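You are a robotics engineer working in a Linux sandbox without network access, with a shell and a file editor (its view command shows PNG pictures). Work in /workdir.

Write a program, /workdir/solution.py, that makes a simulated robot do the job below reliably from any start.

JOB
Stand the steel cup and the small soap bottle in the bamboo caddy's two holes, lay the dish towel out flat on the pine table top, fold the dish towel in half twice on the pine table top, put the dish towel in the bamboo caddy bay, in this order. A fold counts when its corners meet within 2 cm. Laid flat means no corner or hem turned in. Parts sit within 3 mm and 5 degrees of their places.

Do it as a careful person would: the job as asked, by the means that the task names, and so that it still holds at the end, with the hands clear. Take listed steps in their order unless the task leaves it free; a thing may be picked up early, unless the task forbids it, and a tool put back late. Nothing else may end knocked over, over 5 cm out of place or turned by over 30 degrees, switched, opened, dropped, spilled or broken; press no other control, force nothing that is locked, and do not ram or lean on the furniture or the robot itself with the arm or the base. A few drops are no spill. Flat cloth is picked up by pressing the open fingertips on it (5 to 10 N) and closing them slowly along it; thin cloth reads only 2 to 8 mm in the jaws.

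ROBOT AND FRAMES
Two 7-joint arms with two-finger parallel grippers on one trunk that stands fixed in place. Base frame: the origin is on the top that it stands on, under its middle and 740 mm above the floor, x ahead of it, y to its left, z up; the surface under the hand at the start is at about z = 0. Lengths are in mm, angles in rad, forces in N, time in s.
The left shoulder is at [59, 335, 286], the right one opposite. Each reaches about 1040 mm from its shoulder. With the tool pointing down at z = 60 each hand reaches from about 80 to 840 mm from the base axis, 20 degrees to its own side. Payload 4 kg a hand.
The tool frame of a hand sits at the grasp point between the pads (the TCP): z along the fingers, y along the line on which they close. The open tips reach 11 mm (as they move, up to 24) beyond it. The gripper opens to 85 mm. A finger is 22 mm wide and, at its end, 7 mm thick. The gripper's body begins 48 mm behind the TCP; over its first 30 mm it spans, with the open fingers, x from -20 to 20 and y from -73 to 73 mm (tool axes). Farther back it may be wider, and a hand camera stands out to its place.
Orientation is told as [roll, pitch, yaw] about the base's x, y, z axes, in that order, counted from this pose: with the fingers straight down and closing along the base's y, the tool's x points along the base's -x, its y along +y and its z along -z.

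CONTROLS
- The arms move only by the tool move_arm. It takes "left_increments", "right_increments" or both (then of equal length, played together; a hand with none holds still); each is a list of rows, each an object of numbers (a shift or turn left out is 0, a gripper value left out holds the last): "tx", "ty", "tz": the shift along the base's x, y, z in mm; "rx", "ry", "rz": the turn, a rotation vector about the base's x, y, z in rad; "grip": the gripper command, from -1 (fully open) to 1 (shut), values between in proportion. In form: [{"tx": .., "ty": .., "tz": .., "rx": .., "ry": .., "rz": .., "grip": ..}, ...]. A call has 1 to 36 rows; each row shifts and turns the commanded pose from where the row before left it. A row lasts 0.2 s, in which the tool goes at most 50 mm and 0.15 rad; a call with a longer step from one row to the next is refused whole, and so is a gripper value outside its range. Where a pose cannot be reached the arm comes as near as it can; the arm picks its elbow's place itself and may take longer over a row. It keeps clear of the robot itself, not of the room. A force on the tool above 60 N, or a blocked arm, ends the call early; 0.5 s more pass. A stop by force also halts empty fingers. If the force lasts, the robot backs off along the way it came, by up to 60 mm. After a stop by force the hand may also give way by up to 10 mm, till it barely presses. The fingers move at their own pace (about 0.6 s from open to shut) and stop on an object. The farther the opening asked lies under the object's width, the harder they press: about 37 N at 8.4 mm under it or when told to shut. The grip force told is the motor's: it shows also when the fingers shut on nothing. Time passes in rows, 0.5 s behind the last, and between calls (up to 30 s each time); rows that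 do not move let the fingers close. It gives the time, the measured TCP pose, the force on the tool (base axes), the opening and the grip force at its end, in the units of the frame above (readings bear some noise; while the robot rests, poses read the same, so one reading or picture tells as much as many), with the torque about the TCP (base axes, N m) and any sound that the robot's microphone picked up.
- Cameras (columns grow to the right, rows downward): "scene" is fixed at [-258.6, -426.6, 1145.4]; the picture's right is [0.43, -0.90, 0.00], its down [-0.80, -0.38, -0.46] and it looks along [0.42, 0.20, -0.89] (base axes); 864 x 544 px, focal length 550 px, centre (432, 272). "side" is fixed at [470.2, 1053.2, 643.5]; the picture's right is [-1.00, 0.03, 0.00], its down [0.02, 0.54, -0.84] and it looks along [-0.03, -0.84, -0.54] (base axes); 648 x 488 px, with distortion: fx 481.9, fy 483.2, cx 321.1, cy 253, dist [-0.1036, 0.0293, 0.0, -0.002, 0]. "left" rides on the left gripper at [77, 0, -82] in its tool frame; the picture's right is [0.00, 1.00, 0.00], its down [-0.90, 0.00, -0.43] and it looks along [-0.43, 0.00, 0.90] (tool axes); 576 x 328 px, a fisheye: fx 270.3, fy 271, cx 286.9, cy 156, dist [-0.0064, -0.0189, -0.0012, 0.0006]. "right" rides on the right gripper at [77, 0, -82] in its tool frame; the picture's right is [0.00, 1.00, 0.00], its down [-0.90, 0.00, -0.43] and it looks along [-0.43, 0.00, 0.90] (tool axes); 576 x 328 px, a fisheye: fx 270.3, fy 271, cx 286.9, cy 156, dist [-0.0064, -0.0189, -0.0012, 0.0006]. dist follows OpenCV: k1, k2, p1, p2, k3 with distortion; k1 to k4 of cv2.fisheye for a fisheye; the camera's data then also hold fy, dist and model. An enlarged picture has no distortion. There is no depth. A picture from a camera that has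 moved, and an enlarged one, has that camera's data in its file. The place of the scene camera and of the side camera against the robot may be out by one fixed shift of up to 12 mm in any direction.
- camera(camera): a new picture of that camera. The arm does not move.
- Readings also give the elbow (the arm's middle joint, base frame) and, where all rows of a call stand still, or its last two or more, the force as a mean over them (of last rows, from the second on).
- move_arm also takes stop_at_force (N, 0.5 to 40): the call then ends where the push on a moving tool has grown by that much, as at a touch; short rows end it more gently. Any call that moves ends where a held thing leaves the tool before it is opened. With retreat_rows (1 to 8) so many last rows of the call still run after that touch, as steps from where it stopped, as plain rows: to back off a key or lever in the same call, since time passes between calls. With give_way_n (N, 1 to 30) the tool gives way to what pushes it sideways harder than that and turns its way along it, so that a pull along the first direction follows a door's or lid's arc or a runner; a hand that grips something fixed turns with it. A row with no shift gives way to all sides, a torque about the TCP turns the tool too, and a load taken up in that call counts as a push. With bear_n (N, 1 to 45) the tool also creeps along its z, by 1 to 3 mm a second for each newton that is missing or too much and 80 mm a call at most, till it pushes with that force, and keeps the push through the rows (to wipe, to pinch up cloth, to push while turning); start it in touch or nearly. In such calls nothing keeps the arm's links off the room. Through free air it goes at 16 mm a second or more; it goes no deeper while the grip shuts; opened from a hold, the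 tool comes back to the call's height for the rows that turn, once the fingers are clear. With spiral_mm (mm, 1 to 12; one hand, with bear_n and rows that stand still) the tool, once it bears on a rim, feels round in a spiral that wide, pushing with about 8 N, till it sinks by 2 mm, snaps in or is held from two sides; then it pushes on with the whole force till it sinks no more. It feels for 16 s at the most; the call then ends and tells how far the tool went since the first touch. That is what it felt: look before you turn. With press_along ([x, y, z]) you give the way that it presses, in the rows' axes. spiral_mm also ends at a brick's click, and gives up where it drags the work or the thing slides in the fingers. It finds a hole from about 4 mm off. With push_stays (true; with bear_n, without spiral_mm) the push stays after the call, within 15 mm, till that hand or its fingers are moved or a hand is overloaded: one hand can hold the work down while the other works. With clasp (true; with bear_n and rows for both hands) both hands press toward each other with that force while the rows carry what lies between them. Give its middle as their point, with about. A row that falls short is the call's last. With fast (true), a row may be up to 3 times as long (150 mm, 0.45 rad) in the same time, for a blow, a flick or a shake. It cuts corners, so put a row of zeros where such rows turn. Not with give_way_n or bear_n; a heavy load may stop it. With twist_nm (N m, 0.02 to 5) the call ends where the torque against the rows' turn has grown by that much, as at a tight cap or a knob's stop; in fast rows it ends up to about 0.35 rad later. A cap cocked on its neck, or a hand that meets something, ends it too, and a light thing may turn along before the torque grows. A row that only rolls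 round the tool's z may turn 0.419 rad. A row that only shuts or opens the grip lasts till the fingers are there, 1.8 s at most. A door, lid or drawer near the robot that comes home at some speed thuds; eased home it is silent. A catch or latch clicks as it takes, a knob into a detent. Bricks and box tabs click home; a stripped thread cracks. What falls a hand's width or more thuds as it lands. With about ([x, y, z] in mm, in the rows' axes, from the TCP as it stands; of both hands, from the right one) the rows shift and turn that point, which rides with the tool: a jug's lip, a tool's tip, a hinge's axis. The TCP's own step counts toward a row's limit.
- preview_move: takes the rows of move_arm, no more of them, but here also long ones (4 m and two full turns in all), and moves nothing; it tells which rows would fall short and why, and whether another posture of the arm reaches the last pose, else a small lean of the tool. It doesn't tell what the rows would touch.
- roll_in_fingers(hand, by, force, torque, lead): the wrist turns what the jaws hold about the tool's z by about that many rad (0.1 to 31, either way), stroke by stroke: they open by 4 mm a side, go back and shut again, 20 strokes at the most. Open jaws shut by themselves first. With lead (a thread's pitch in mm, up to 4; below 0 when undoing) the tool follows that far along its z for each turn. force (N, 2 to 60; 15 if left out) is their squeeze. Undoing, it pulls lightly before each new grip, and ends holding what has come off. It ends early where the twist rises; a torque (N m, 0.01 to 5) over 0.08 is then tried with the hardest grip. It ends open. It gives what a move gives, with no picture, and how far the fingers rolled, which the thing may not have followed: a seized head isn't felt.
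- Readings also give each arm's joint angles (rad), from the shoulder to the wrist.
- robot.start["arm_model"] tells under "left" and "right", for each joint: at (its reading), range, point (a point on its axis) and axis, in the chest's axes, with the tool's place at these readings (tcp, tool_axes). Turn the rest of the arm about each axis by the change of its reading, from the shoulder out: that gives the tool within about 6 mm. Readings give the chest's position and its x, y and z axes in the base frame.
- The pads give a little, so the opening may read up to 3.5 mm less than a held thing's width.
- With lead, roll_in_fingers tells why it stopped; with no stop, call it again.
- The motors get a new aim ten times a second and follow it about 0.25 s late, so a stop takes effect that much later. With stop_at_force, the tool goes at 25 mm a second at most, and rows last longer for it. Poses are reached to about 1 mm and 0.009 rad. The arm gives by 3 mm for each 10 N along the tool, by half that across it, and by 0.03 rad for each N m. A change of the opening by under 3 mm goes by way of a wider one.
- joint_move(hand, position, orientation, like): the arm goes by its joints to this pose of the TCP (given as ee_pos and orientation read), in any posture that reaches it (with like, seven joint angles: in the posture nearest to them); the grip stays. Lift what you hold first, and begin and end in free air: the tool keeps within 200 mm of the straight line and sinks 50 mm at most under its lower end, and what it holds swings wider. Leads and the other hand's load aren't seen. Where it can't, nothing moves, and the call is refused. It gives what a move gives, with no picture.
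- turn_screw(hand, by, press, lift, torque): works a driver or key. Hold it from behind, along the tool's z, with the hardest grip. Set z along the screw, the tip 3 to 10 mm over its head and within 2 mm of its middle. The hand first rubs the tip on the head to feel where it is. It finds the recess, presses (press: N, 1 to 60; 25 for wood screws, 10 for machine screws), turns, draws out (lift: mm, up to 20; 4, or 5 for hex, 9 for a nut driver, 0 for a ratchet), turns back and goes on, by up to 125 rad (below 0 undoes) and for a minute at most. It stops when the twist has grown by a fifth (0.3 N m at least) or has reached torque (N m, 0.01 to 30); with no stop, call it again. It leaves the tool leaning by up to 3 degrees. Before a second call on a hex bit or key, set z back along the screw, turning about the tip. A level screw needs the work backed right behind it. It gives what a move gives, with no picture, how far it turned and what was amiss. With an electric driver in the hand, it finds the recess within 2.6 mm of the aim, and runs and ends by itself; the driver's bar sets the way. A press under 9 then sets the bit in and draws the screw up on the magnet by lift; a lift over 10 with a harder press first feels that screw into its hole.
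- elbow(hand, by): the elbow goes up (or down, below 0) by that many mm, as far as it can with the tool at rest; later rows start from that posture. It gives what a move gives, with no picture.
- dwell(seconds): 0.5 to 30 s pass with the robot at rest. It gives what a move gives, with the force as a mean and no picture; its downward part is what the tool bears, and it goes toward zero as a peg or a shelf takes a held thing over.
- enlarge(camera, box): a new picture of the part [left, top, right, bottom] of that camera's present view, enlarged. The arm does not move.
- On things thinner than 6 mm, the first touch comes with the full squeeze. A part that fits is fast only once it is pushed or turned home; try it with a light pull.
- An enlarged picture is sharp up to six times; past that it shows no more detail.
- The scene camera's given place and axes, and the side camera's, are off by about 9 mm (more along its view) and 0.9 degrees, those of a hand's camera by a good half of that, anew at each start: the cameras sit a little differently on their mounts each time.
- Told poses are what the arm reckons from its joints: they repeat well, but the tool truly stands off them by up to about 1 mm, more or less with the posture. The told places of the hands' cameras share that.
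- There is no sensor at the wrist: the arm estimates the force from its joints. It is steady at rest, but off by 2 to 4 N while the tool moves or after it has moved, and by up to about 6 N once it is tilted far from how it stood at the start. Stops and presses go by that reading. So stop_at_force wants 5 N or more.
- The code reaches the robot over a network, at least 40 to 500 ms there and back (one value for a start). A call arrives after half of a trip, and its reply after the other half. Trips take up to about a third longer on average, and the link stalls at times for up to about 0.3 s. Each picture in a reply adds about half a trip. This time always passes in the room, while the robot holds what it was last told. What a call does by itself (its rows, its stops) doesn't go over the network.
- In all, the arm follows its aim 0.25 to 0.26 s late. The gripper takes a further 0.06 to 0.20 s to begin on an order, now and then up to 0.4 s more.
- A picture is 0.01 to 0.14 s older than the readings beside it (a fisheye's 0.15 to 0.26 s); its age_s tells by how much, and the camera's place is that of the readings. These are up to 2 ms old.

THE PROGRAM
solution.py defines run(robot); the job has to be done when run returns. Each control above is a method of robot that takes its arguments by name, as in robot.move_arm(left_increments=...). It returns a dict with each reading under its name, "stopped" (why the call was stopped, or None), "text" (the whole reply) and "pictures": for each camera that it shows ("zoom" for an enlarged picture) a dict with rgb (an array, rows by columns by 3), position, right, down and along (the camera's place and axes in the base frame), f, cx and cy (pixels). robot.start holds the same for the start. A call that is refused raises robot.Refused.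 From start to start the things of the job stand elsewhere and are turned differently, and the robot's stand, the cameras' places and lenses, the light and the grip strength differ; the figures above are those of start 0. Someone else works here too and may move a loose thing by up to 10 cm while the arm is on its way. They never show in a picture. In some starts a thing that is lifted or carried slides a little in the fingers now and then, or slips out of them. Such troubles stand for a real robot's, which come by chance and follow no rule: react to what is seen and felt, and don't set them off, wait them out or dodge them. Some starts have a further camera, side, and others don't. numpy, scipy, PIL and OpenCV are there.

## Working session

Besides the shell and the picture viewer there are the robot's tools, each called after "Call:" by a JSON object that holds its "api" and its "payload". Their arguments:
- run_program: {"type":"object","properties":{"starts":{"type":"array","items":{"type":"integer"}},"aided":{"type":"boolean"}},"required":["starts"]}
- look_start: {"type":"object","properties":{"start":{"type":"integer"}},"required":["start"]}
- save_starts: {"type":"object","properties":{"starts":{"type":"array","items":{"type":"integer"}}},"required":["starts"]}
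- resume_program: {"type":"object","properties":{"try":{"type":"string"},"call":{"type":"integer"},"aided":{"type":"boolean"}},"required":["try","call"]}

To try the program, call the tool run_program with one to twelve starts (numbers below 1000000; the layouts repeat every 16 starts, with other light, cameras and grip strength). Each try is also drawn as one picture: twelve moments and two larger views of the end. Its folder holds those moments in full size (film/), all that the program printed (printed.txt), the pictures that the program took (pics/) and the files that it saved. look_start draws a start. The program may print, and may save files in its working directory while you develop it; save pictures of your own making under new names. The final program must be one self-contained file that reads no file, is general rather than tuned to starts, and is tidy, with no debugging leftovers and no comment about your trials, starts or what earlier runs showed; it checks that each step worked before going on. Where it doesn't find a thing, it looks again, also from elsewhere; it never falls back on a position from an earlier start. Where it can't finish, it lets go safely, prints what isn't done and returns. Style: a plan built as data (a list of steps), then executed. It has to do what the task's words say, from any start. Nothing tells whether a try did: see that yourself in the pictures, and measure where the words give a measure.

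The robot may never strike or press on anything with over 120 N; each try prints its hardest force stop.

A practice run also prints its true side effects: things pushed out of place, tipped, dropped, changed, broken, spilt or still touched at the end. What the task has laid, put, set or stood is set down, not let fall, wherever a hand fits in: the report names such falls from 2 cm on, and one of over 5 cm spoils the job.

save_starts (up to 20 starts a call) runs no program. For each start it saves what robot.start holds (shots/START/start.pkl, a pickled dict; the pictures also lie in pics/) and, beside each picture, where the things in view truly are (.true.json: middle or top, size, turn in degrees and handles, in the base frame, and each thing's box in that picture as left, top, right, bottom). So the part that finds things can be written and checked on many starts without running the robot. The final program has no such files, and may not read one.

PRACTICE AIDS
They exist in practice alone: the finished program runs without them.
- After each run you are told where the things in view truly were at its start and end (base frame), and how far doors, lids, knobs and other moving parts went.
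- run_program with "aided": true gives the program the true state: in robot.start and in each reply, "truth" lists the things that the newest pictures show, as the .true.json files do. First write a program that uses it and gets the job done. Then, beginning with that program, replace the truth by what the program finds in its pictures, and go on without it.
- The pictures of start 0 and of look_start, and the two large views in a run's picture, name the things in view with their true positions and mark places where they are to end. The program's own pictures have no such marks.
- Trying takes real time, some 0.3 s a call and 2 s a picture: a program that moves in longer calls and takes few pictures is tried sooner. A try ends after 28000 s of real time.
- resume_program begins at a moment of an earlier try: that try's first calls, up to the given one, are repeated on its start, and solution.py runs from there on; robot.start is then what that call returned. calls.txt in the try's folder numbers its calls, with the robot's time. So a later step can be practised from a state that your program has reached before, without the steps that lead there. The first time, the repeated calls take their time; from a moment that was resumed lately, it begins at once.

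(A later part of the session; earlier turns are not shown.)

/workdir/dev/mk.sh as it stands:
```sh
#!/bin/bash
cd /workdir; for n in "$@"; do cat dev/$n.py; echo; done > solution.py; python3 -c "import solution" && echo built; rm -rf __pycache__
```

```bash
cd /workdir && ls dev tmp | head -150 && wc -l dev/p[0-9]_*.py solution.py && cat dev/p8_fold.py
```

```text
dev:
b.sh
base0.py
data.py
devlib.py
dv.py
e1.py
e10.py
e11.py
e12.py
e13.py
e14.py
e15.py
e16.py
e17.py
e18.py
e19.py
e2.py
e20.py
e21.py
e22.py
e23.py
e24.py
e25.py
e26.py
e27.py
e28.py
e29.py
e3.py
e30.py
e31.py
e32.py
e33.py
e34.py
e35.py
e36.py
e37.py
e4.py
e5.py
e6.py
e7.py
e8.py
e9.py
elib.py
mk.sh
mock.py
mont.py
nip.py
nip2.py
p0_head.py
p1_motion.py
p1_v1.py
p2_view.py
p3_find.py
p4_cloth.py
p4_old.py
p5_eyes.py
p6_vessel.py
p7_old.py
p7_towel.py
p7_v2.py
p7_v3.py
p7_v4.py
p7_v5.py
p7_v6.py
p7_v7.py
p7_v8.py
p8_fold.py
p8_v1.py
p8_v2.py
p8_v3.py
p8_v4.py
p8_v5.py
p8_v6.py
xlib.py

tmp:
a.png
a.txt
an11.py
b.png
b1.py
b2.py
b3.py
b4.py
c1.py
c2.py
cz.py
d1.pkl
dl.py
ds.py
ear.py
ears.py
f1.py
f2.py
fl.py
fs.py
fv.py
fv2.py
gs.py
gs2.py
ik.py
k1.py
kin.py
lay.py
lg.py
m1.py
m10.py
m11.py
m2.py
m3.py
m4.py
m5.py
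m6.py
m7.py
m8.py
m9.py
mo.pkl
mv.py
n.sh
nn.sh
o1
o1.txt
o2
o2.txt
offs.pkl
ov.py
ps.pkl
ps.py
ps2.py
ps3.py
ps4.py
ps5.py
raw.py
rect.py
rl.py
sb.py
scenes0.png
scenes12.png
scenes16.png
scenes4.png
scenes8.png
show.py
sp.py
sv.pkl
sv.py
t1.py
t10.py
t11.py
t12.py
   102 dev/p0_head.py
   411 dev/p1_motion.py
   392 dev/p1_v1.py
   216 dev/p2_view.py
   161 dev/p3_find.py
   176 dev/p4_cloth.py
   157 dev/p4_old.py
   148 dev/p5_eyes.py
   157 dev/p6_vessel.py
   287 dev/p7_old.py
   412 dev/p7_towel.py
   459 dev/p7_v2.py
   559 dev/p7_v3.py
   382 dev/p7_v4.py
   386 dev/p7_v5.py
   408 dev/p7_v6.py
   421 dev/p7_v7.py
   427 dev/p7_v8.py
   185 dev/p8_fold.py
   188 dev/p8_v1.py
   187 dev/p8_v2.py
   262 dev/p8_v3.py
   203 dev/p8_v4.py
   168 dev/p8_v5.py
   152 dev/p8_v6.py
  2056 solution.py
  9062 total
# ---------------------------------------------------------------- folding the towel

SPINE_INSET, END_INSET = 31.0, 74.0
SPINE_BITE, END_BITE = Bite(22, 44), Bite(50, 58, 3, 1)
DOUBLING = ((240, 160), (240, 145), (130, 105), (60, 62), (0, 8))


def fills(cloth, length, width, slack):
    """Whether the towel's outline is a rectangle of about this size."""
    sides = cloth.box()[1:3]
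    return np.abs(np.subtract(sides, (length, width))).max() < slack and cloth.area > 0.85 * length * width


def is_strip(cloth):
    return fills(cloth, TOWEL_LENGTH + 8, TOWEL_WIDTH / 2 + 8, 28)


def is_packet(cloth):
    return fills(cloth, TOWEL_LENGTH / 2 + 8, TOWEL_WIDTH / 2 + 8, 24)


def square_to(a, b, side):
    """The direction square to the line between two corners that points to this side."""
    normal = across(unit(b.p - a.p))
    return normal * np.sign(normal @ side)


def folding(pinch, goal, outward, lean):
    """Poses that carry a pinched edge over and lay it on an edge that faces `outward`."""
    way, half = unit(goal - pinch.edge), dist(goal, pinch.edge) / 2
    end, top = goal - (pinch.bite.depth - V["over2"]) * outward, 0.88 * (half - pinch.bite.depth)
    marks = ((pinch.middle() + 8 * way, 22, 0), (goal - half * way, top, 0.5), (end - 45 * way, 64, 0.9),
             (end - 14 * way, 34, 1), (end, 14, 1))
    return [tips_at(xy, height, tipped(pinch.turned(share * outward + (1 - share) * pinch.inward), way, share * lean))
            for xy, height, share in marks]


class Folder:
    """Folds the towel along its length by hanging it from its middle line, then lays the right end on the left one."""

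    def __init__(self, hands):
        self.hands, self.body = hands, hands.body

    def pinch_spine(self, doubling):
        """Pinches both ends of the towel's middle line; gives the poses by which each hand is to double it."""
        hands = self.hands
        ends = hands.survey().spine(SPINE_INSET)
        ahead, plans = across(unit(ends[1] - ends[0])), {}
        hands.park("left")
        for hand, end in zip(HANDS, ends):
            plans[hand] = hands.plan(hand, ((pinch, doubling(pinch)) for pinch in pinches(hand, end, ahead, SPINE_BITE, SQUARE)))
            if not plans[hand]:
                raise Trouble("the towel's middle is out of reach")
            hands.set_on(*plans[hand], stripes=True)
        hands.close(*(pinch for pinch, _ in plans.values()))
        return {hand: doubling(pinch) for hand, (pinch, _) in plans.items()}

    def doubling(self, pinch):
        """Poses that lift a pinched line till the halves hang from it, and draw them out together."""
        line, R = pinch.middle(), grip_frame(pinch.heading, pinch.lean)
        end = np.array([self.hands.home[0] + 265, line[1]])
        return [tips_at(line, z, R) for z in (30, 155)] + [tips_at(end - back * AHEAD, z, R) for back, z in DOUBLING]

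    def once(self):
        hands, body = self.hands, self.body
        paths = self.pinch_spine(self.doubling)
        watch("grip1", "left")  # dev
        body.move({hand: path[1:3] for hand, path in paths.items()}, stride=20, rest=2)
        hands.check_holds(HANDS)
        body.move({hand: path[3:] for hand, path in paths.items()}, stride=14, rest=1)
        hands.spot = hands.home + [200, 0]
        hands.draw_out(HANDS, 24)

    def twice(self):
        hands, body, hand = self.hands, self.body, "left"
        cloth = hands.survey()
        left, right = zip(*cloth.sides())
        inward, outward = square_to(*right, LEFT), square_to(*left, LEFT)
        edge, goal = (cloth.edge_at(hems.p + V["inset2"] * unit(fold.p - hems.p) - 20 * out, out)
                      for (hems, fold), out in ((right, -inward), (left, outward)))
        hands.park(other_hand(hand), 130)
        plan = hands.plan(hand, ((pinch, folding(pinch, goal, outward, lean), lean)
                                 for lean, pinch in product((0.0, -0.3), pinches(hand, edge, inward, V["bite2"]))))
        if not plan:
            raise Trouble("the towel's end is out of reach")
        pinch, _, lean = plan
        shift = hands.set_on(*plan[:2])
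        hands.close(pinch)
        watch("grip2", hand)  # dev
        body.move({hand: folding(pinch, goal + shift, outward, lean)[:3]}, stride=16, rest=2)
        slid = cloth.shift_to(Cloth([hands.eyes.picture(hand)], body.room), goal, 90, 34)
        watch("mid", hand, slid, shift.round())  # dev
        goal = goal + (shift if slid is None or not slid.any() else slid)
        body.move({hand: folding(pinch, goal, outward, lean)[3:]}, stride=14, rest=1)
        watch("land2", hand)  # dev
        hands.spot = goal - TOWEL_LENGTH / 4 * outward
        hands.release([hand], [hand], (END_BITE.depth + 18) * outward, 11)


# ---------------------------------------------------------------- putting the towel in the bay

SCOOP_SLOPE, SCOOP_GAP, SCOOP_DEPTH, ANCHOR_INSET = 0.6, 40.0, 26.0, 90.0
INTO_BAY = ((170, 130, 235, 1), (170, 0, 235, 1), (165, 0, 205, 1), (110, 0, 190, 1), (35, 0, 135, 1), (-35, 0, 72, 0.5), (-82, 0, 20, 0))


def sloping(xy, z, heading, inward, slope, gap=0.0):
    """The pose that has the fingers sloping down in a direction, and the lower one's tip over a point."""
    R = tipped(grip_frame(heading), inward, np.pi / 2 - slope)
    return tips_at(xy + gap / 2 * np.sin(slope) * inward, z, R, gap)


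class Stower:
    """Takes the folded towel by its last fold and draws it over the caddy's far rim, so that its layers trail together."""

    def __init__(self, hands):
        self.hands, self.body, self.site = hands, hands.body, hands.site

    def scooping(self, fold, inward, heading):
        return [sloping(fold + depth * inward, z, heading, inward, SCOOP_SLOPE, SCOOP_GAP)
                for depth, z in ((-25, 70), (-15, 0), (SCOOP_DEPTH, 0))]

    def drawing(self, fold, inward, heading, tilt, lean):
        """Poses that lift the held fold till the towel hangs, and draw it into the bay."""
        caddy = self.site.caddy
        along = toward(caddy.yaw)
        turned = grip_frame(heading + wrap(bearing(V["face"] * along) - bearing(inward)))
        lift = [sloping(fold + depth * inward, z, heading, inward, slope) for depth, z, slope in ((18, 25, 0.6), (50, 140, 1.1), (70, 235, 1.3))]
        return lift + [tips_at(caddy.place(BAY_MIDDLE + [u, v]), z, tipped(tipped(turned, along, share * tilt), across(along), lean))
                       for u, v, z, share in INTO_BAY]

    def anchor(self, hand, place, inward):
        """Holds the towel down with the shut fingers."""
        def ways():
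            for tilt, heading in product((0.3, 0.15, 0.45), (0.0, 0.6, -0.6, np.pi)):
                R = tipped(grip_frame(heading), -inward, tilt)
                yield [tips_at(place, 90, R), tips_at(place, 0, R)], ()

        plan = self.body.choose(hand, ways(), 10)
        if not plan:
            raise Trouble("the towel is out of reach")
        self.body.reach(hand, plan[0])
        self.hands.touch(hand, plan[0][1])

    def scoop(self, hand, fold, inward, heading):
        """Slides the lower finger under the fold and closes the upper one on it."""
        body = self.body
        _, down, under = self.scooping(fold, inward, heading)
        self.hands.touch(hand, down)
        lift = (body.pose(hand).p[2] + 0.8 - down.p[2]) * UP
        body.move({hand: [down.shifted(lift), under.shifted(lift)]}, stride=3, rest=1)
        body.move({hand: [sloping(fold + SCOOP_DEPTH * inward, 3, heading, inward, SCOOP_SLOPE, gap).shifted(lift, gap)
                          for gap in np.linspace(SCOOP_GAP, 0, 7)[1:]]}, rest=3)
        note("scooped", body.gap(hand))  # dev
        self.hands.check_holds([hand])

    def stow(self):
        hands, body, hand = self.hands, self.body, "right"
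        hands.park("left")
        self.site.inspect_caddy()
        cloth = hands.survey()
        middle, _, _, outward = cloth.box()
        fold, inward = cloth.edge_at(middle, outward), -outward
        body.target = "caddy"
        hands.park(hand)
        self.anchor("left", fold + ANCHOR_INSET * inward, inward)
        stances = product((0.4, 0.7, 0.1), (0, 0.25, -0.25), sorted(wrap(bearing(inward) + np.array([-0.5, 0.5]) * np.pi), key=abs))
        plan = body.choose(hand, ((self.scooping(fold, inward, heading)[:1],
                                   self.scooping(fold, inward, heading)[1:] + self.drawing(fold, inward, heading, tilt, lean),
                                   heading, tilt, lean) for tilt, lean, heading in stances), 8)
        if not plan:
            raise Trouble("the towel's fold is out of reach")
        note("X stance", np.round(plan[2:], 1))  # dev
        body.reach(hand, *plan[:2])
        self.scoop(hand, fold, inward, plan[2])
        watch("grip3", hand)  # dev
        hands.rise(["left"])
        hands.park("left")
        path = self.drawing(fold, inward, *plan[2:])
        body.move({hand: path[:5]}, stride=18, swing=0.1, rest=2)
        watch("hang", hand)  # dev
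        hands.check_holds([hand])
        body.move({hand: path[5:]}, stride=11, rest=1)
        watch("in", hand)  # dev
        hands.draw_out([hand], 22)
        body.target, hands.spot = None, self.site.caddy.place(BAY_MIDDLE)
```

```bash
cd /workdir && cat dev/p7_towel.py && cat dev/e37.py dev/dv.py dev/b.sh
```

```text
# ---------------------------------------------------------------- holding cloth

CORNER_INSET, RISE, LAYER = 38.0, 70.0, 2.0
SWEEP_GAP, SWEEP_LENGTH = 48.0, 62.0


def tips_at(xy, z, R, gap=0.0):
    """The pose that has the fingertips over a point, with their lowest edge at the height z."""
    tilt = 8 * abs(R[2, 0]) + (gap / 2 + 5) * abs(R[2, 1])
    return Pose(at(xy, z + tilt) - tip_reach(gap) * R[:, 2], R, gap)


def levelled(R):
    """The upright frame nearest to this one."""
    axis = np.cross(R[:, 2], -UP)
    return turn(unit(axis) * np.arccos(np.clip(-R[2, 2], -1, 1))) @ R


def with_rise(poses):
    return [*poses, poses[-1].shifted(RISE * UP, FULL_GAP)]


def drawn_out(pose, gap):
    out = pose.shifted(-45 * pose.R[:, 2], gap)
    return [out, out.shifted(35 * UP, FULL_GAP)]


def sweeping(xy, way, z, R, lean):
    """Poses in which the hinder one of the open fingers strokes a turned-back hem out along `way`."""
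    return [tips_at(xy, z, R, SWEEP_GAP), tips_at(xy + way, z, tipped(R, way, lean), SWEEP_GAP)]


@dataclass(frozen=True)
class Bite:
    """How far inside an edge the inner finger comes down, and how wide the fingers stand.

    The outer finger stands lower by `step`; the hand follows it by the share `follow` of its closing.
    """
    depth: float
    gap: float
    step: float = 0.0
    follow: float = 0.0


HEM_BITE, TOP_BITE = Bite(42, 48), Bite(52, 44)


@dataclass
class Pinch:
    """A hold across an edge or a line of the cloth."""
    hand: str
    edge: np.ndarray
    inward: np.ndarray
    heading: float
    lean: float
    bite: Bite

    def middle(self, gap=0.0):
        bite = self.bite
        return self.edge + (bite.depth - bite.gap / 2 + bite.follow * (bite.gap - gap) / 2) * self.inward

    def closing(self, gap, z=0.0):
        R = tipped(grip_frame(self.heading, self.lean), self.inward, self.bite.step / (max(gap, 14) + 7))
        return tips_at(self.middle(gap), z, R, gap)

    def approach(self):
        down = self.closing(self.bite.gap)
        return [down.shifted(-95 * down.R[:, 2], FULL_GAP), down.shifted(18 * UP, down.gap), down]

    def turned(self, inward):
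        """The upright frame in which the held cloth runs from the fingers in this direction."""
        return grip_frame(self.heading + wrap(bearing(inward) - bearing(self.inward)))


SQUARE = ((0, 0), (0, 0.25), (0, -0.25), (0, 0.5), (0, -0.5))
ASKEW = ((0.35, 0.3), (-0.35, 0.3), (0.35, -0.3), (-0.35, -0.3), (0.35, 0.55), (-0.35, 0.55))


def pinches(hand, edge, inward, bite, stances=SQUARE + ASKEW):
    """The ways of pinching an edge at a point, the squarest first."""
    for skew, lean in stances:
        angle = bearing(inward) + skew
        for heading in sorted(wrap(angle + np.array([-0.5, 0.5]) * np.pi), key=lambda h: abs(h - 0.3 * SIDES[hand])):
            yield Pinch(hand, edge, toward(angle), heading, lean, bite)


class ClothHands:
    """Looks at the towel, pinches it and lets it go."""

    def __init__(self, site):
        self.site, self.body, self.eyes = site, site.body, site.eyes
        self.spot, self.cloth, self.seen_from = None, None, None
        self.in_doubt = dict.fromkeys(HANDS, False)

    @property
    def home(self):
        """The middle of the near hem of the towel where it is laid out."""
        beside_caddy = self.site.caddy.place(CADDY_HALF * [[1, 1], [1, -1], [-1, 1], [-1, -1]])[:, 1].max()
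        return np.array([min(self.body.room.back - TOWEL_WIDTH - 80, 320.0), max(beside_caddy + TOWEL_LENGTH / 2 + 60, 0.0)])

    def park(self, hand, farther=0.0):
        """Takes a hand out of the way, to its own side."""
        body, here, middle = self.body, self.body.pose(hand), self.home[1] + SIDES[hand] * farther
        if SIDES[hand] * (here.p[1] - middle) > 290 and here.p[2] > 150:
            return
        headings = sorted(HEADINGS, key=lambda h: abs(wrap(h - bearing(here.R[:, 0]))))
        if not body.go_to_any(hand, (Pose(np.array([x, middle + SIDES[hand] * y, 180.0]),
                                          tipped(grip_frame(heading), AHEAD, 0.2), FULL_GAP)
                                     for heading, y, x in product(headings, (310, 360), (460, 400, 520)))):
            raise Trouble(f"the {hand} hand finds no place to wait")

    def rough_spots(self):
        """Places at which to look for the towel, the likeliest first."""
        room = self.body.room
        if self.spot is not None:
            yield self.spot
        cloth = Cloth([View(self.body.robot.camera(camera="scene")["pictures"]["scene"])], room)
        if cloth.area > 1500:
            yield cloth.middle()
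        for behind, beside in product((280, 480), (950, 650, 350)):
            yield np.array([room.back - behind, room.right + beside])

    def survey(self, height=410.0):
        """Looks at the towel from above, from more places if it does not show whole, unless it was just looked at."""
        if self.seen_from is self.body.state:
            return self.cloth
        for spot in self.rough_spots():
            hand, views = "left" if spot[1] > self.home[1] - 170 else "right", []
            self.park(other_hand(hand))
            for _ in range(4):
                views.append(self.eyes.look(hand, spot, height))
                cloth = Cloth(views, self.body.room)
                hidden = cloth.cut_off() if cloth.area > 3000 else []
                if len(hidden) < 4:
                    break
                spot = hidden[np.argmax(np.linalg.norm(hidden - spot, axis=1))]
                spot = spot + 90 * unit(cloth.middle() - spot)
            if cloth.area > 3000:
                self.spot, self.cloth, self.seen_from = cloth.middle(), cloth, self.body.state
                return cloth
        raise Trouble("the towel is not in sight")

    def holds(self, hand):
        return 0.6 < self.body.gap(hand) < 25

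    def check_holds(self, hands):
        if not all(self.holds(hand) for hand in hands):
            raise Trouble("the towel is not in the fingers")

    def tips(self, hand):
        here = self.body.pose(hand)
        return here.p + tip_reach(self.body.gap(hand)) * here.R[:, 2]

    def plan(self, hand, ways):
        """Of the ways (pinch, poses after it, ...), the first with room for the arm; None if there is none."""
        plan = self.body.choose(hand, ((way[0].approach(), with_rise(way[1]), way) for way in ways), enough=12)
        return plan and plan[2]

    def touch(self, hand, down):
        """Lowers the fingertips onto the table or the cloth."""
        self.body.move({hand: [down.shifted(18 * UP, down.gap)]}, stride=30)
        if not self.body.move({hand: [down.shifted(-8 * UP)]}, stride=5, stop_at_force=6):
            raise Trouble("the fingertips met no table")

    def set_on(self, pinch, later, stripes=False, doubting=True):
        """Sets the open fingers on the place of a pinch after a close look at it; gives how far off it lay."""
        body, hand = self.body, pinch.hand
        body.reach(hand, pinch.approach(), with_rise(later))
        shift = self.cloth.shift_to(Cloth([self.eyes.picture(hand)], body.room), pinch.edge, stripes=stripes)
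        note("take", hand, pinch.edge.round(), round(pinch.heading, 1), pinch.lean, shift)  # dev
        self.in_doubt[hand] = doubting and shift is None and not self.in_doubt[hand]
        if self.in_doubt[hand]:
            raise Trouble("the towel seems to have moved")
        shift = np.zeros(2) if shift is None else shift
        pinch.edge = pinch.edge + shift
        self.touch(hand, pinch.approach()[-1])
        return shift

    def close(self, *held):
        """Closes the fingers slowly while they bear on the cloth, and lifts them a little."""
        rows = {}
        for pinch in held:
            poses = [pinch.closing(gap) for gap in np.linspace(pinch.bite.gap, 0, 10)]
            rows[pinch.hand] = [STILL] + [{**row_between(a, b), "tz": 0.0} for a, b in zip(poses, poses[1:])]
        self.body.play(rows, bear_n=7, press_along=[0, 0, -1])
        self.body.play({hand: [{"tz": 6.0}, {"tz": 6.0}, STILL] for hand in rows})
        note("gap", [self.body.gap(hand) for hand in rows])  # dev
        self.check_holds(rows)

    def open(self, hands, gap):
        self.body.play({hand: [{"grip": grip_for(step)} for step in np.linspace(0, gap, 5)[1:]] for hand in hands})

    def release(self, hands, sweepers=(), way=None, z=3.5):
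        """Opens the fingers and rises; the hands among `sweepers` first stroke the held edge out."""
        body, places = self.body, {hand: self.tips(hand)[:2] for hand in hands}
        self.open(hands, SWEEP_GAP)
        if sweepers:
            watch("opened", hands[0])  # dev
            body.move_somehow([{hand: [with_rise(sweeping(places[hand], way, z, body.pose(hand).R, lean))
                                       for lean in (0.45, 0.3, 0.15, 0.0)] for hand in sweepers}], 2, stride=8)
        self.rise(hands)

    def draw_out(self, hands, gap):
        """Opens the fingers a little and draws them off the cloth along their length."""
        self.open(hands, gap)
        self.body.move({hand: drawn_out(self.body.pose(hand), gap) for hand in hands}, stride=10)

    def rise(self, hands):
        body = self.body
        body.move({hand: [body.pose(hand).shifted(35 * UP), body.pose(hand).shifted(RISE * UP, FULL_GAP)]
                   for hand in hands}, stride=25)

    def let_go(self):
        """Sets down whatever the hands still hold, and lifts them clear."""
        body = self.body
        holding = [hand for hand in HANDS if self.holds(hand)]
        if any(self.tips(hand)[2] > 30 for hand in holding):
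            def lowered(hand, ahead):
                xy, R = self.tips(hand)[:2], body.pose(hand).R
                if ahead:
                    xy = self.home + [ahead, xy[1] - self.home[1] if len(holding) > 1 else SIDES[hand] * 150]
                return [[tips_at(xy, 8, frame)] for frame in (levelled(R), R)]

            body.move_somehow(({hand: lowered(hand, ahead) for hand in holding} for ahead in (80, 170, 0)), stride=25)
        for hand in sorted(HANDS, key=lambda hand: -body.pose(hand).p[2]):
            here = body.pose(hand)
            if body.gap(hand) < FULL_GAP - 5 or here.p[2] < 80:
                tops = [here.at_height(max(here.p[2], z)).shifted(at(aside * unit(self.home + [140, 0] - here.p[:2]), 0))
                        for aside, z in product((0, 60), (110, 170))]
                body.move_somehow([{hand: [[Pose(here.p, here.R, gap)] * 3 + [top, Pose(top.p, top.R, FULL_GAP)]
                                           for gap, top in product((max(body.gap(hand), 45), 15), tops)]}])


# ---------------------------------------------------------------- spreading the towel

HANG_HEIGHT, HALF_HEM, PULL = TOWEL_WIDTH + 15, TOWEL_LENGTH / 2 - CORNER_INSET, 400.0
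MOST_ROUNDS, FUSSY_LAYS = 24, 2


def hem_point(cloth, corner):
    """The point of the long hem at which a corner is held."""
    line = corner.p + CORNER_INSET * corner.long + np.arange(-30, 75, 1.5)[:, None] * corner.short
    return line[np.argmax(cloth.grid.read(cloth.cover, line) > 0.5)]


def turns_over(hand, corner):
    """Whether the towel is turned over when this hand lays it out by this corner."""
    return SIDES[hand] * (across(corner.long) @ corner.short) < 0


def flaw(cloth):
    """How far the towel is from lying flat; below 1 no corner or hem is turned in."""
    sides = cloth.sides()
    corners = [*sides[0], *sides[1]]
    return max((1 - cloth.share) / 0.03,
               (TOWEL_WIDTH - min(dist(a.p, b.p) for a, b in zip(*sides))) / 10,
               (TOWEL_LENGTH - min(dist(a.p, b.p) for a, b in sides)) / 14,
               max(corner.blunt for corner in corners) / 8,
               (0.85 - min(corner.score for corner in corners)) / 0.3)


class Spreader:
    """Lays the towel out flat."""

    def __init__(self, hands):
        self.hands, self.body, self.flips = hands, hands.body, 0

    def lies_flat(self):
        """Whether the towel lies flat at its place; after many lays a corner with a set crease is let pass."""
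        cloth = self.hands.survey()
        in_place = dist(cloth.middle(), self.hands.home + [TOWEL_WIDTH / 2, 0]) < 60 and abs(cloth.box()[3][0]) < 0.22
        return in_place and flaw(cloth) < V["fuss"] + 0.8 * np.clip(self.flips - FUSSY_LAYS + 1, 0, 3)

    def spread(self):
        """Lays the towel out by the ends of a hem, again and again; where that gets no further, pulls at it."""
        hands, laid, best, vain, self.flips = self.hands, False, 0.0, 0, 0
        for _ in range(MOST_ROUNDS):
            cloth = hands.survey()
            watch("spread", cloth)  # dev
            if self.lies_flat():
                return
            vain = vain + 1 if cloth.share < min(best + 0.04, 0.92) else 0
            best = max(best, cloth.share)
            if cloth.share < 0.32 or vain > (cloth.share > 0.6):
                hems, best = [], 0.0
            elif cloth.share > 0.8:
                hems = cloth.sides()[::-1 if laid else 1]
                self.flips += laid
            else:
                hems = [ends for _, ends in sorted(cloth.hems(), key=self.liking)[:-4:-1]]
            bite = TOP_BITE if hems and is_strip(cloth) and self.body.random.random() < 0.8 else HEM_BITE
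            try:
                laid = False
                laid = any(self.lay(ends, bite) for ends in (cloth.sides() if bite is TOP_BITE else hems))
                if not laid:
                    self.pull(cloth)
            except Trouble as trouble:
                note("TROUBLE", trouble)  # dev
                best -= 0.05
                hands.let_go()
        raise Trouble("the towel does not lie flat")

    def liking(self, hem):
        """The merit of a hem for laying the towel out; some chance in it keeps a vain try from being repeated."""
        merit, ends = hem
        return merit - 0.4 * sum(turns_over(*pair) for pair in zip(HANDS, ends)) + 0.5 * self.body.random.random()

    def pull(self, cloth):
        """Draws a tip at the side of a heap across the table, which opens the heap."""
        hands, middle, home, outline = self.hands, cloth.middle(), self.hands.home, cloth.outline()
        chance = self.body.random
        side = "right" if middle[1] > home[1] + 60 else "left"
        way = unit(home + [160, 380 if side == "left" else -200] - middle)
        goal = middle + min(PULL, (middle[1] - home[1] + 200) / abs(way[1]) if side == "right" else np.inf) * way
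        length = unit(np.subtract(*max(combinations(outline[::12], 2), key=lambda ends: dist(*ends))))
        aside = unit(2 * np.copysign(1, across(length) @ way) * across(length) + way)
        tips = sorted(cloth.tips(), key=lambda tip: 40 * chance.random() - tip.p @ aside - 60 * tip.score)
        holds = [(hem_point(cloth, tip), tip.short) for tip in tips if (tip.p - middle) @ aside > 15]
        holds.insert(min(len(holds), chance.integers(3)), (outline[np.argmax(outline @ aside)], -aside))
        holds.append((outline[np.argmax(outline @ way)], -way))
        bite = Bite(chance.uniform(42, 52), 54)

        def plans(hand, hold):
            for pinch in pinches(hand, *hold, bite):
                frame = pinch.turned(pinch.inward - way)
                yield pinch, [pinch.closing(0, 40), tips_at((pinch.middle() + goal) / 2, 90, frame),
                              tips_at(goal - 40 * way, 40, frame), tips_at(goal, 8, frame)]

        for hold, hand in product(holds, (side, other_hand(side))):
            hands.park(other_hand(hand), 170 * (side == "right"))
            plan = hands.plan(hand, plans(hand, hold))
            if plan:
                break
        else:
            raise Trouble("no side of the towel is in reach")
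        note("pull", hand, goal.round())  # dev
        hands.set_on(*plan, doubting=False)
        hands.close(plan[0])
        self.body.move({hand: plan[1]}, stride=25)
        hands.release([hand])
        hands.spot = goal - 200 * way

    def laying(self, hand, heading, half, leans):
        """Poses that hang the towel before the wall, draw it toward the robot onto the table and sweep its hem out."""
        end, y = self.hands.home + [HEM_BITE.depth, SIDES[hand] * half]
        far, (high, low, last) = min(end + TOWEL_WIDTH + 60, self.body.room.back - 32), leans
        marks = ((far - 30, HANG_HEIGHT + 10, high), (far, HANG_HEIGHT - 20, high), (end + 50, 25, low + 0.2), (end, 8, low))
        poses = [tips_at((x, y), z, tipped(grip_frame(heading), AHEAD, angle)) for x, z, angle in marks]
        return poses + sweeping(np.array([end, y]), -SWEEP_LENGTH * AHEAD, 3.5, poses[-1].R, last)

    def layings(self, hand, heading, half):
        for low, last, high in product((0.0, -0.15, -0.3, -0.45), (0.0, 0.2), (1.05, 0.85, 1.2)):
            yield with_rise(self.laying(hand, heading, half, (high, low, last)))

    def plan_hang(self, hand, corner, half, over, bite):
        """A pinch at a corner, the poses after it and the heading at which to hold the hem; None if out of reach."""
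        def plans():
            for pinch in pinches(hand, hem_point(self.hands.cloth, corner), corner.short, bite):
                heading = -SIDES[hand] * np.pi / 2 * np.sign(toward(pinch.heading) @ corner.long)
                lifted = tips_at(over + [0, SIDES[hand] * half], HANG_HEIGHT, tipped(grip_frame(heading), AHEAD, 0.9))
                for leans in ((1.05, 0.0, 0.0), (1.05, -0.15, 0.2)):
                    yield pinch, [pinch.closing(0, 50), lifted, *self.laying(hand, heading, HALF_HEM, leans)], heading

        return self.hands.plan(hand, plans())

    def pinch_hem(self, ends, half, bite):
        """Pinches two tips; gives each hand's plan, or None if the tips are out of reach."""
        hands, cloth = self.hands, self.hands.cloth
        hands.park("left")
        at_wall = np.array([self.body.room.back - 70, hands.home[1]])
        trailing = np.minimum(2 * cloth.middle() - (ends[0].p + ends[1].p) / 2, [at_wall[0], np.inf])
        for share in (0.9, 0.6, 0.3, 0.0):
            over = at_wall + share * (trailing - at_wall)
            plans = {hand: self.plan_hang(hand, corner, half, over, bite) for hand, corner in zip(HANDS, ends)}
            if all(plans.values()):
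                break
        else:
            return None
        hands.set_on(*plans["left"][:2])
        plans["right"] = self.plan_hang("right", ends[1], half, over, bite)
        if not plans["right"]:
            hands.rise(["left"])
            return None
        hands.set_on(*plans["right"][:2])
        hands.close(*(plan[0] for plan in plans.values()))
        return plans

    def lay(self, ends, bite):
        """Lifts the towel by two tips, draws the hem between them taut and lays it out; False if they are out of reach."""
        hands, body = self.hands, self.body
        points = [hem_point(hands.cloth, corner) for corner in ends]
        half = min(dist(*points) / 2, HALF_HEM) - 12
        plans = points[0][1] - points[1][1] > 120 and self.pinch_hem(ends, half, bite)
        if not plans:
            return False
        note("lay", [hand for hand, corner in zip(HANDS, ends) if turns_over(hand, corner)], bite.depth)  # dev
        for lifts in (2, 1):
            ways = {hand: [[*plan[1][:lifts], *way] for way in self.layings(hand, plan[2], half)] for hand, plan in plans.items()}
            if body.try_moves(ways, lifts + 1, stride=30):
                break
        else:
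            raise Trouble("the arms have no room to lift the towel")
        body.move({hand: [body.pose(hand).shifted([0, SIDES[hand] * (HALF_HEM + 22 - half), 0])] for hand in HANDS},
                  stride=4, stop_at_force=5.5)
        hands.check_holds(HANDS)
        half = (hands.tips("left")[1] - hands.tips("right")[1]) / 2 - 3
        note("taut", round(2 * half + 6))  # dev
        body.move_somehow([{hand: (way[1:] for way in self.layings(hand, plan[2], half)) for hand, plan in plans.items()}],
                          3, stride=20)
        hands.release(HANDS, [hand for hand, corner in zip(HANDS, ends) if turns_over(hand, corner)], -SWEEP_LENGTH * AHEAD)
        hands.spot = hands.home + [TOWEL_WIDTH / 2, 0]
        return True
def run(robot):
    d,b,site=begin(robot); fake(site); t=ClothHands(site); S,F=Spreader(t),Folder(t); W=Stower(t); ch=G['ch']
    def attempt(f,n,*a):
        for k in range(n):
            try: f(*a); return True
            except Trouble as e: note('TROUBLE',f.__name__,e); t.let_go()
    try:
        G['eyes'].first_views(); _s=t.survey; cap=[330]
        def survey(*a):
            if d.t>cap[0]: raise TimeoutError
            return _s(*a)
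        t.survey=survey
        V.update(inset2=ch(58,66),bite2=ch(Bite(50,58,3,1),Bite(51,59,4.5,1)),face=ch(1,1,-1)); note({k:V[k] for k in 'inset2 bite2 face'.split()})
        if attempt(S.spread,1):
            cap[0]=9999
            if attempt(F.once,2):
                watch('fold1',t.survey())
                if is_strip(t.survey()) and attempt(F.twice,2):
                    watch('fold2',t.survey())
                    if ALL()<80 and attempt(W.stow,1): watch('stow',t.survey())
    except (Trouble,TimeoutError) as e: note('END',e)
    finally: d.save()
V=dict(fuss=1.7,inset2=74,bite3=Bite(46,54,3,1),off3=0,over2=7,face=1,bite2=Bite(50,58,3,1)); G={}
def own(): return np.array(G['d'].th['dish towel']['own_corners'])
def pairs():
    c=own(); pair=lambda i,j:round(dist(c[i],c[j])); return f'P {pair(0,1)} {pair(2,3)} ALL {max(pair(i,j) for i,j in combinations(range(4),2))}'
def ALL(): c=own(); return max(dist(c[i],c[j]) for i,j in combinations(range(4),2))
def watch(tag,*a):
    d=G['d']; extra=''
    if a and isinstance(a[0],Cloth): cl=a[0]; extra=f'A{cl.share:.2f} box{np.round(cl.box()[1:3])}'+(f' flaw{flaw(cl):.1f}' if cl.share>.8 else ''); tag='== '+tag
    elif tag=='mid': extra=str(a)
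    elif a: G['eyes'].picture(a[0])
    if d.shots: d.shots[-1]['tag']=tag.strip('= ')
    w=d.th.get('dish towel')
    note(tag,f'#{len(d.shots)-1} @{len(d.log)}',int(d.t),*(('|'.join(' '.join(map(str,p)) for p in own().astype(int)),'o',w['lies_open'],'top',int(w['top_z']),pairs()) if w else ()),extra)
def begin(robot):
    d=G['d']=Dev(robot)
    if 'rgb' not in d.start.get('pictures',{}).get('left',{}): d.start=dict(d.start,pictures={'left':{'rgb':np.zeros((328,576,3))}})
    b=Body(d); G['eyes']=eyes=Eyes(b); b.random=np.random.default_rng(int(abs(robot.start['left_ee_pos'][0])*10+robot.start['pictures']['left']['rgb'].sum()%1000) if 'pictures' in robot.start and 'left' in robot.start['pictures'] else 0)
    G['ch']=lambda *a:a[b.random.integers(len(a))]
    return d,b,Site(b,eyes)
def fake(site):
    d=G['d']; b=site.body
    if 'pine table top' not in d.th or 'dish towel' not in d.th: d.camera(camera='scene')
    T=np.array(d.th['pine table top']['top']); b.room=Room(T[0]+390,T[1]-612); site.empty=[]; site.note_caddy(Caddy(T[:2]+[60,-320],0.))
    for hand,chain in b.chains.items(): b.room.put(hand+' pillar',chain.points[1],chain.points[1,2]+55,rounding=50)
#!/bin/bash
cd /workdir; dev/mk.sh p0_head p1_motion p2_view p3_find p4_cloth p5_eyes p6_vessel p7_towel p8_fold devlib dv "$@"
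```

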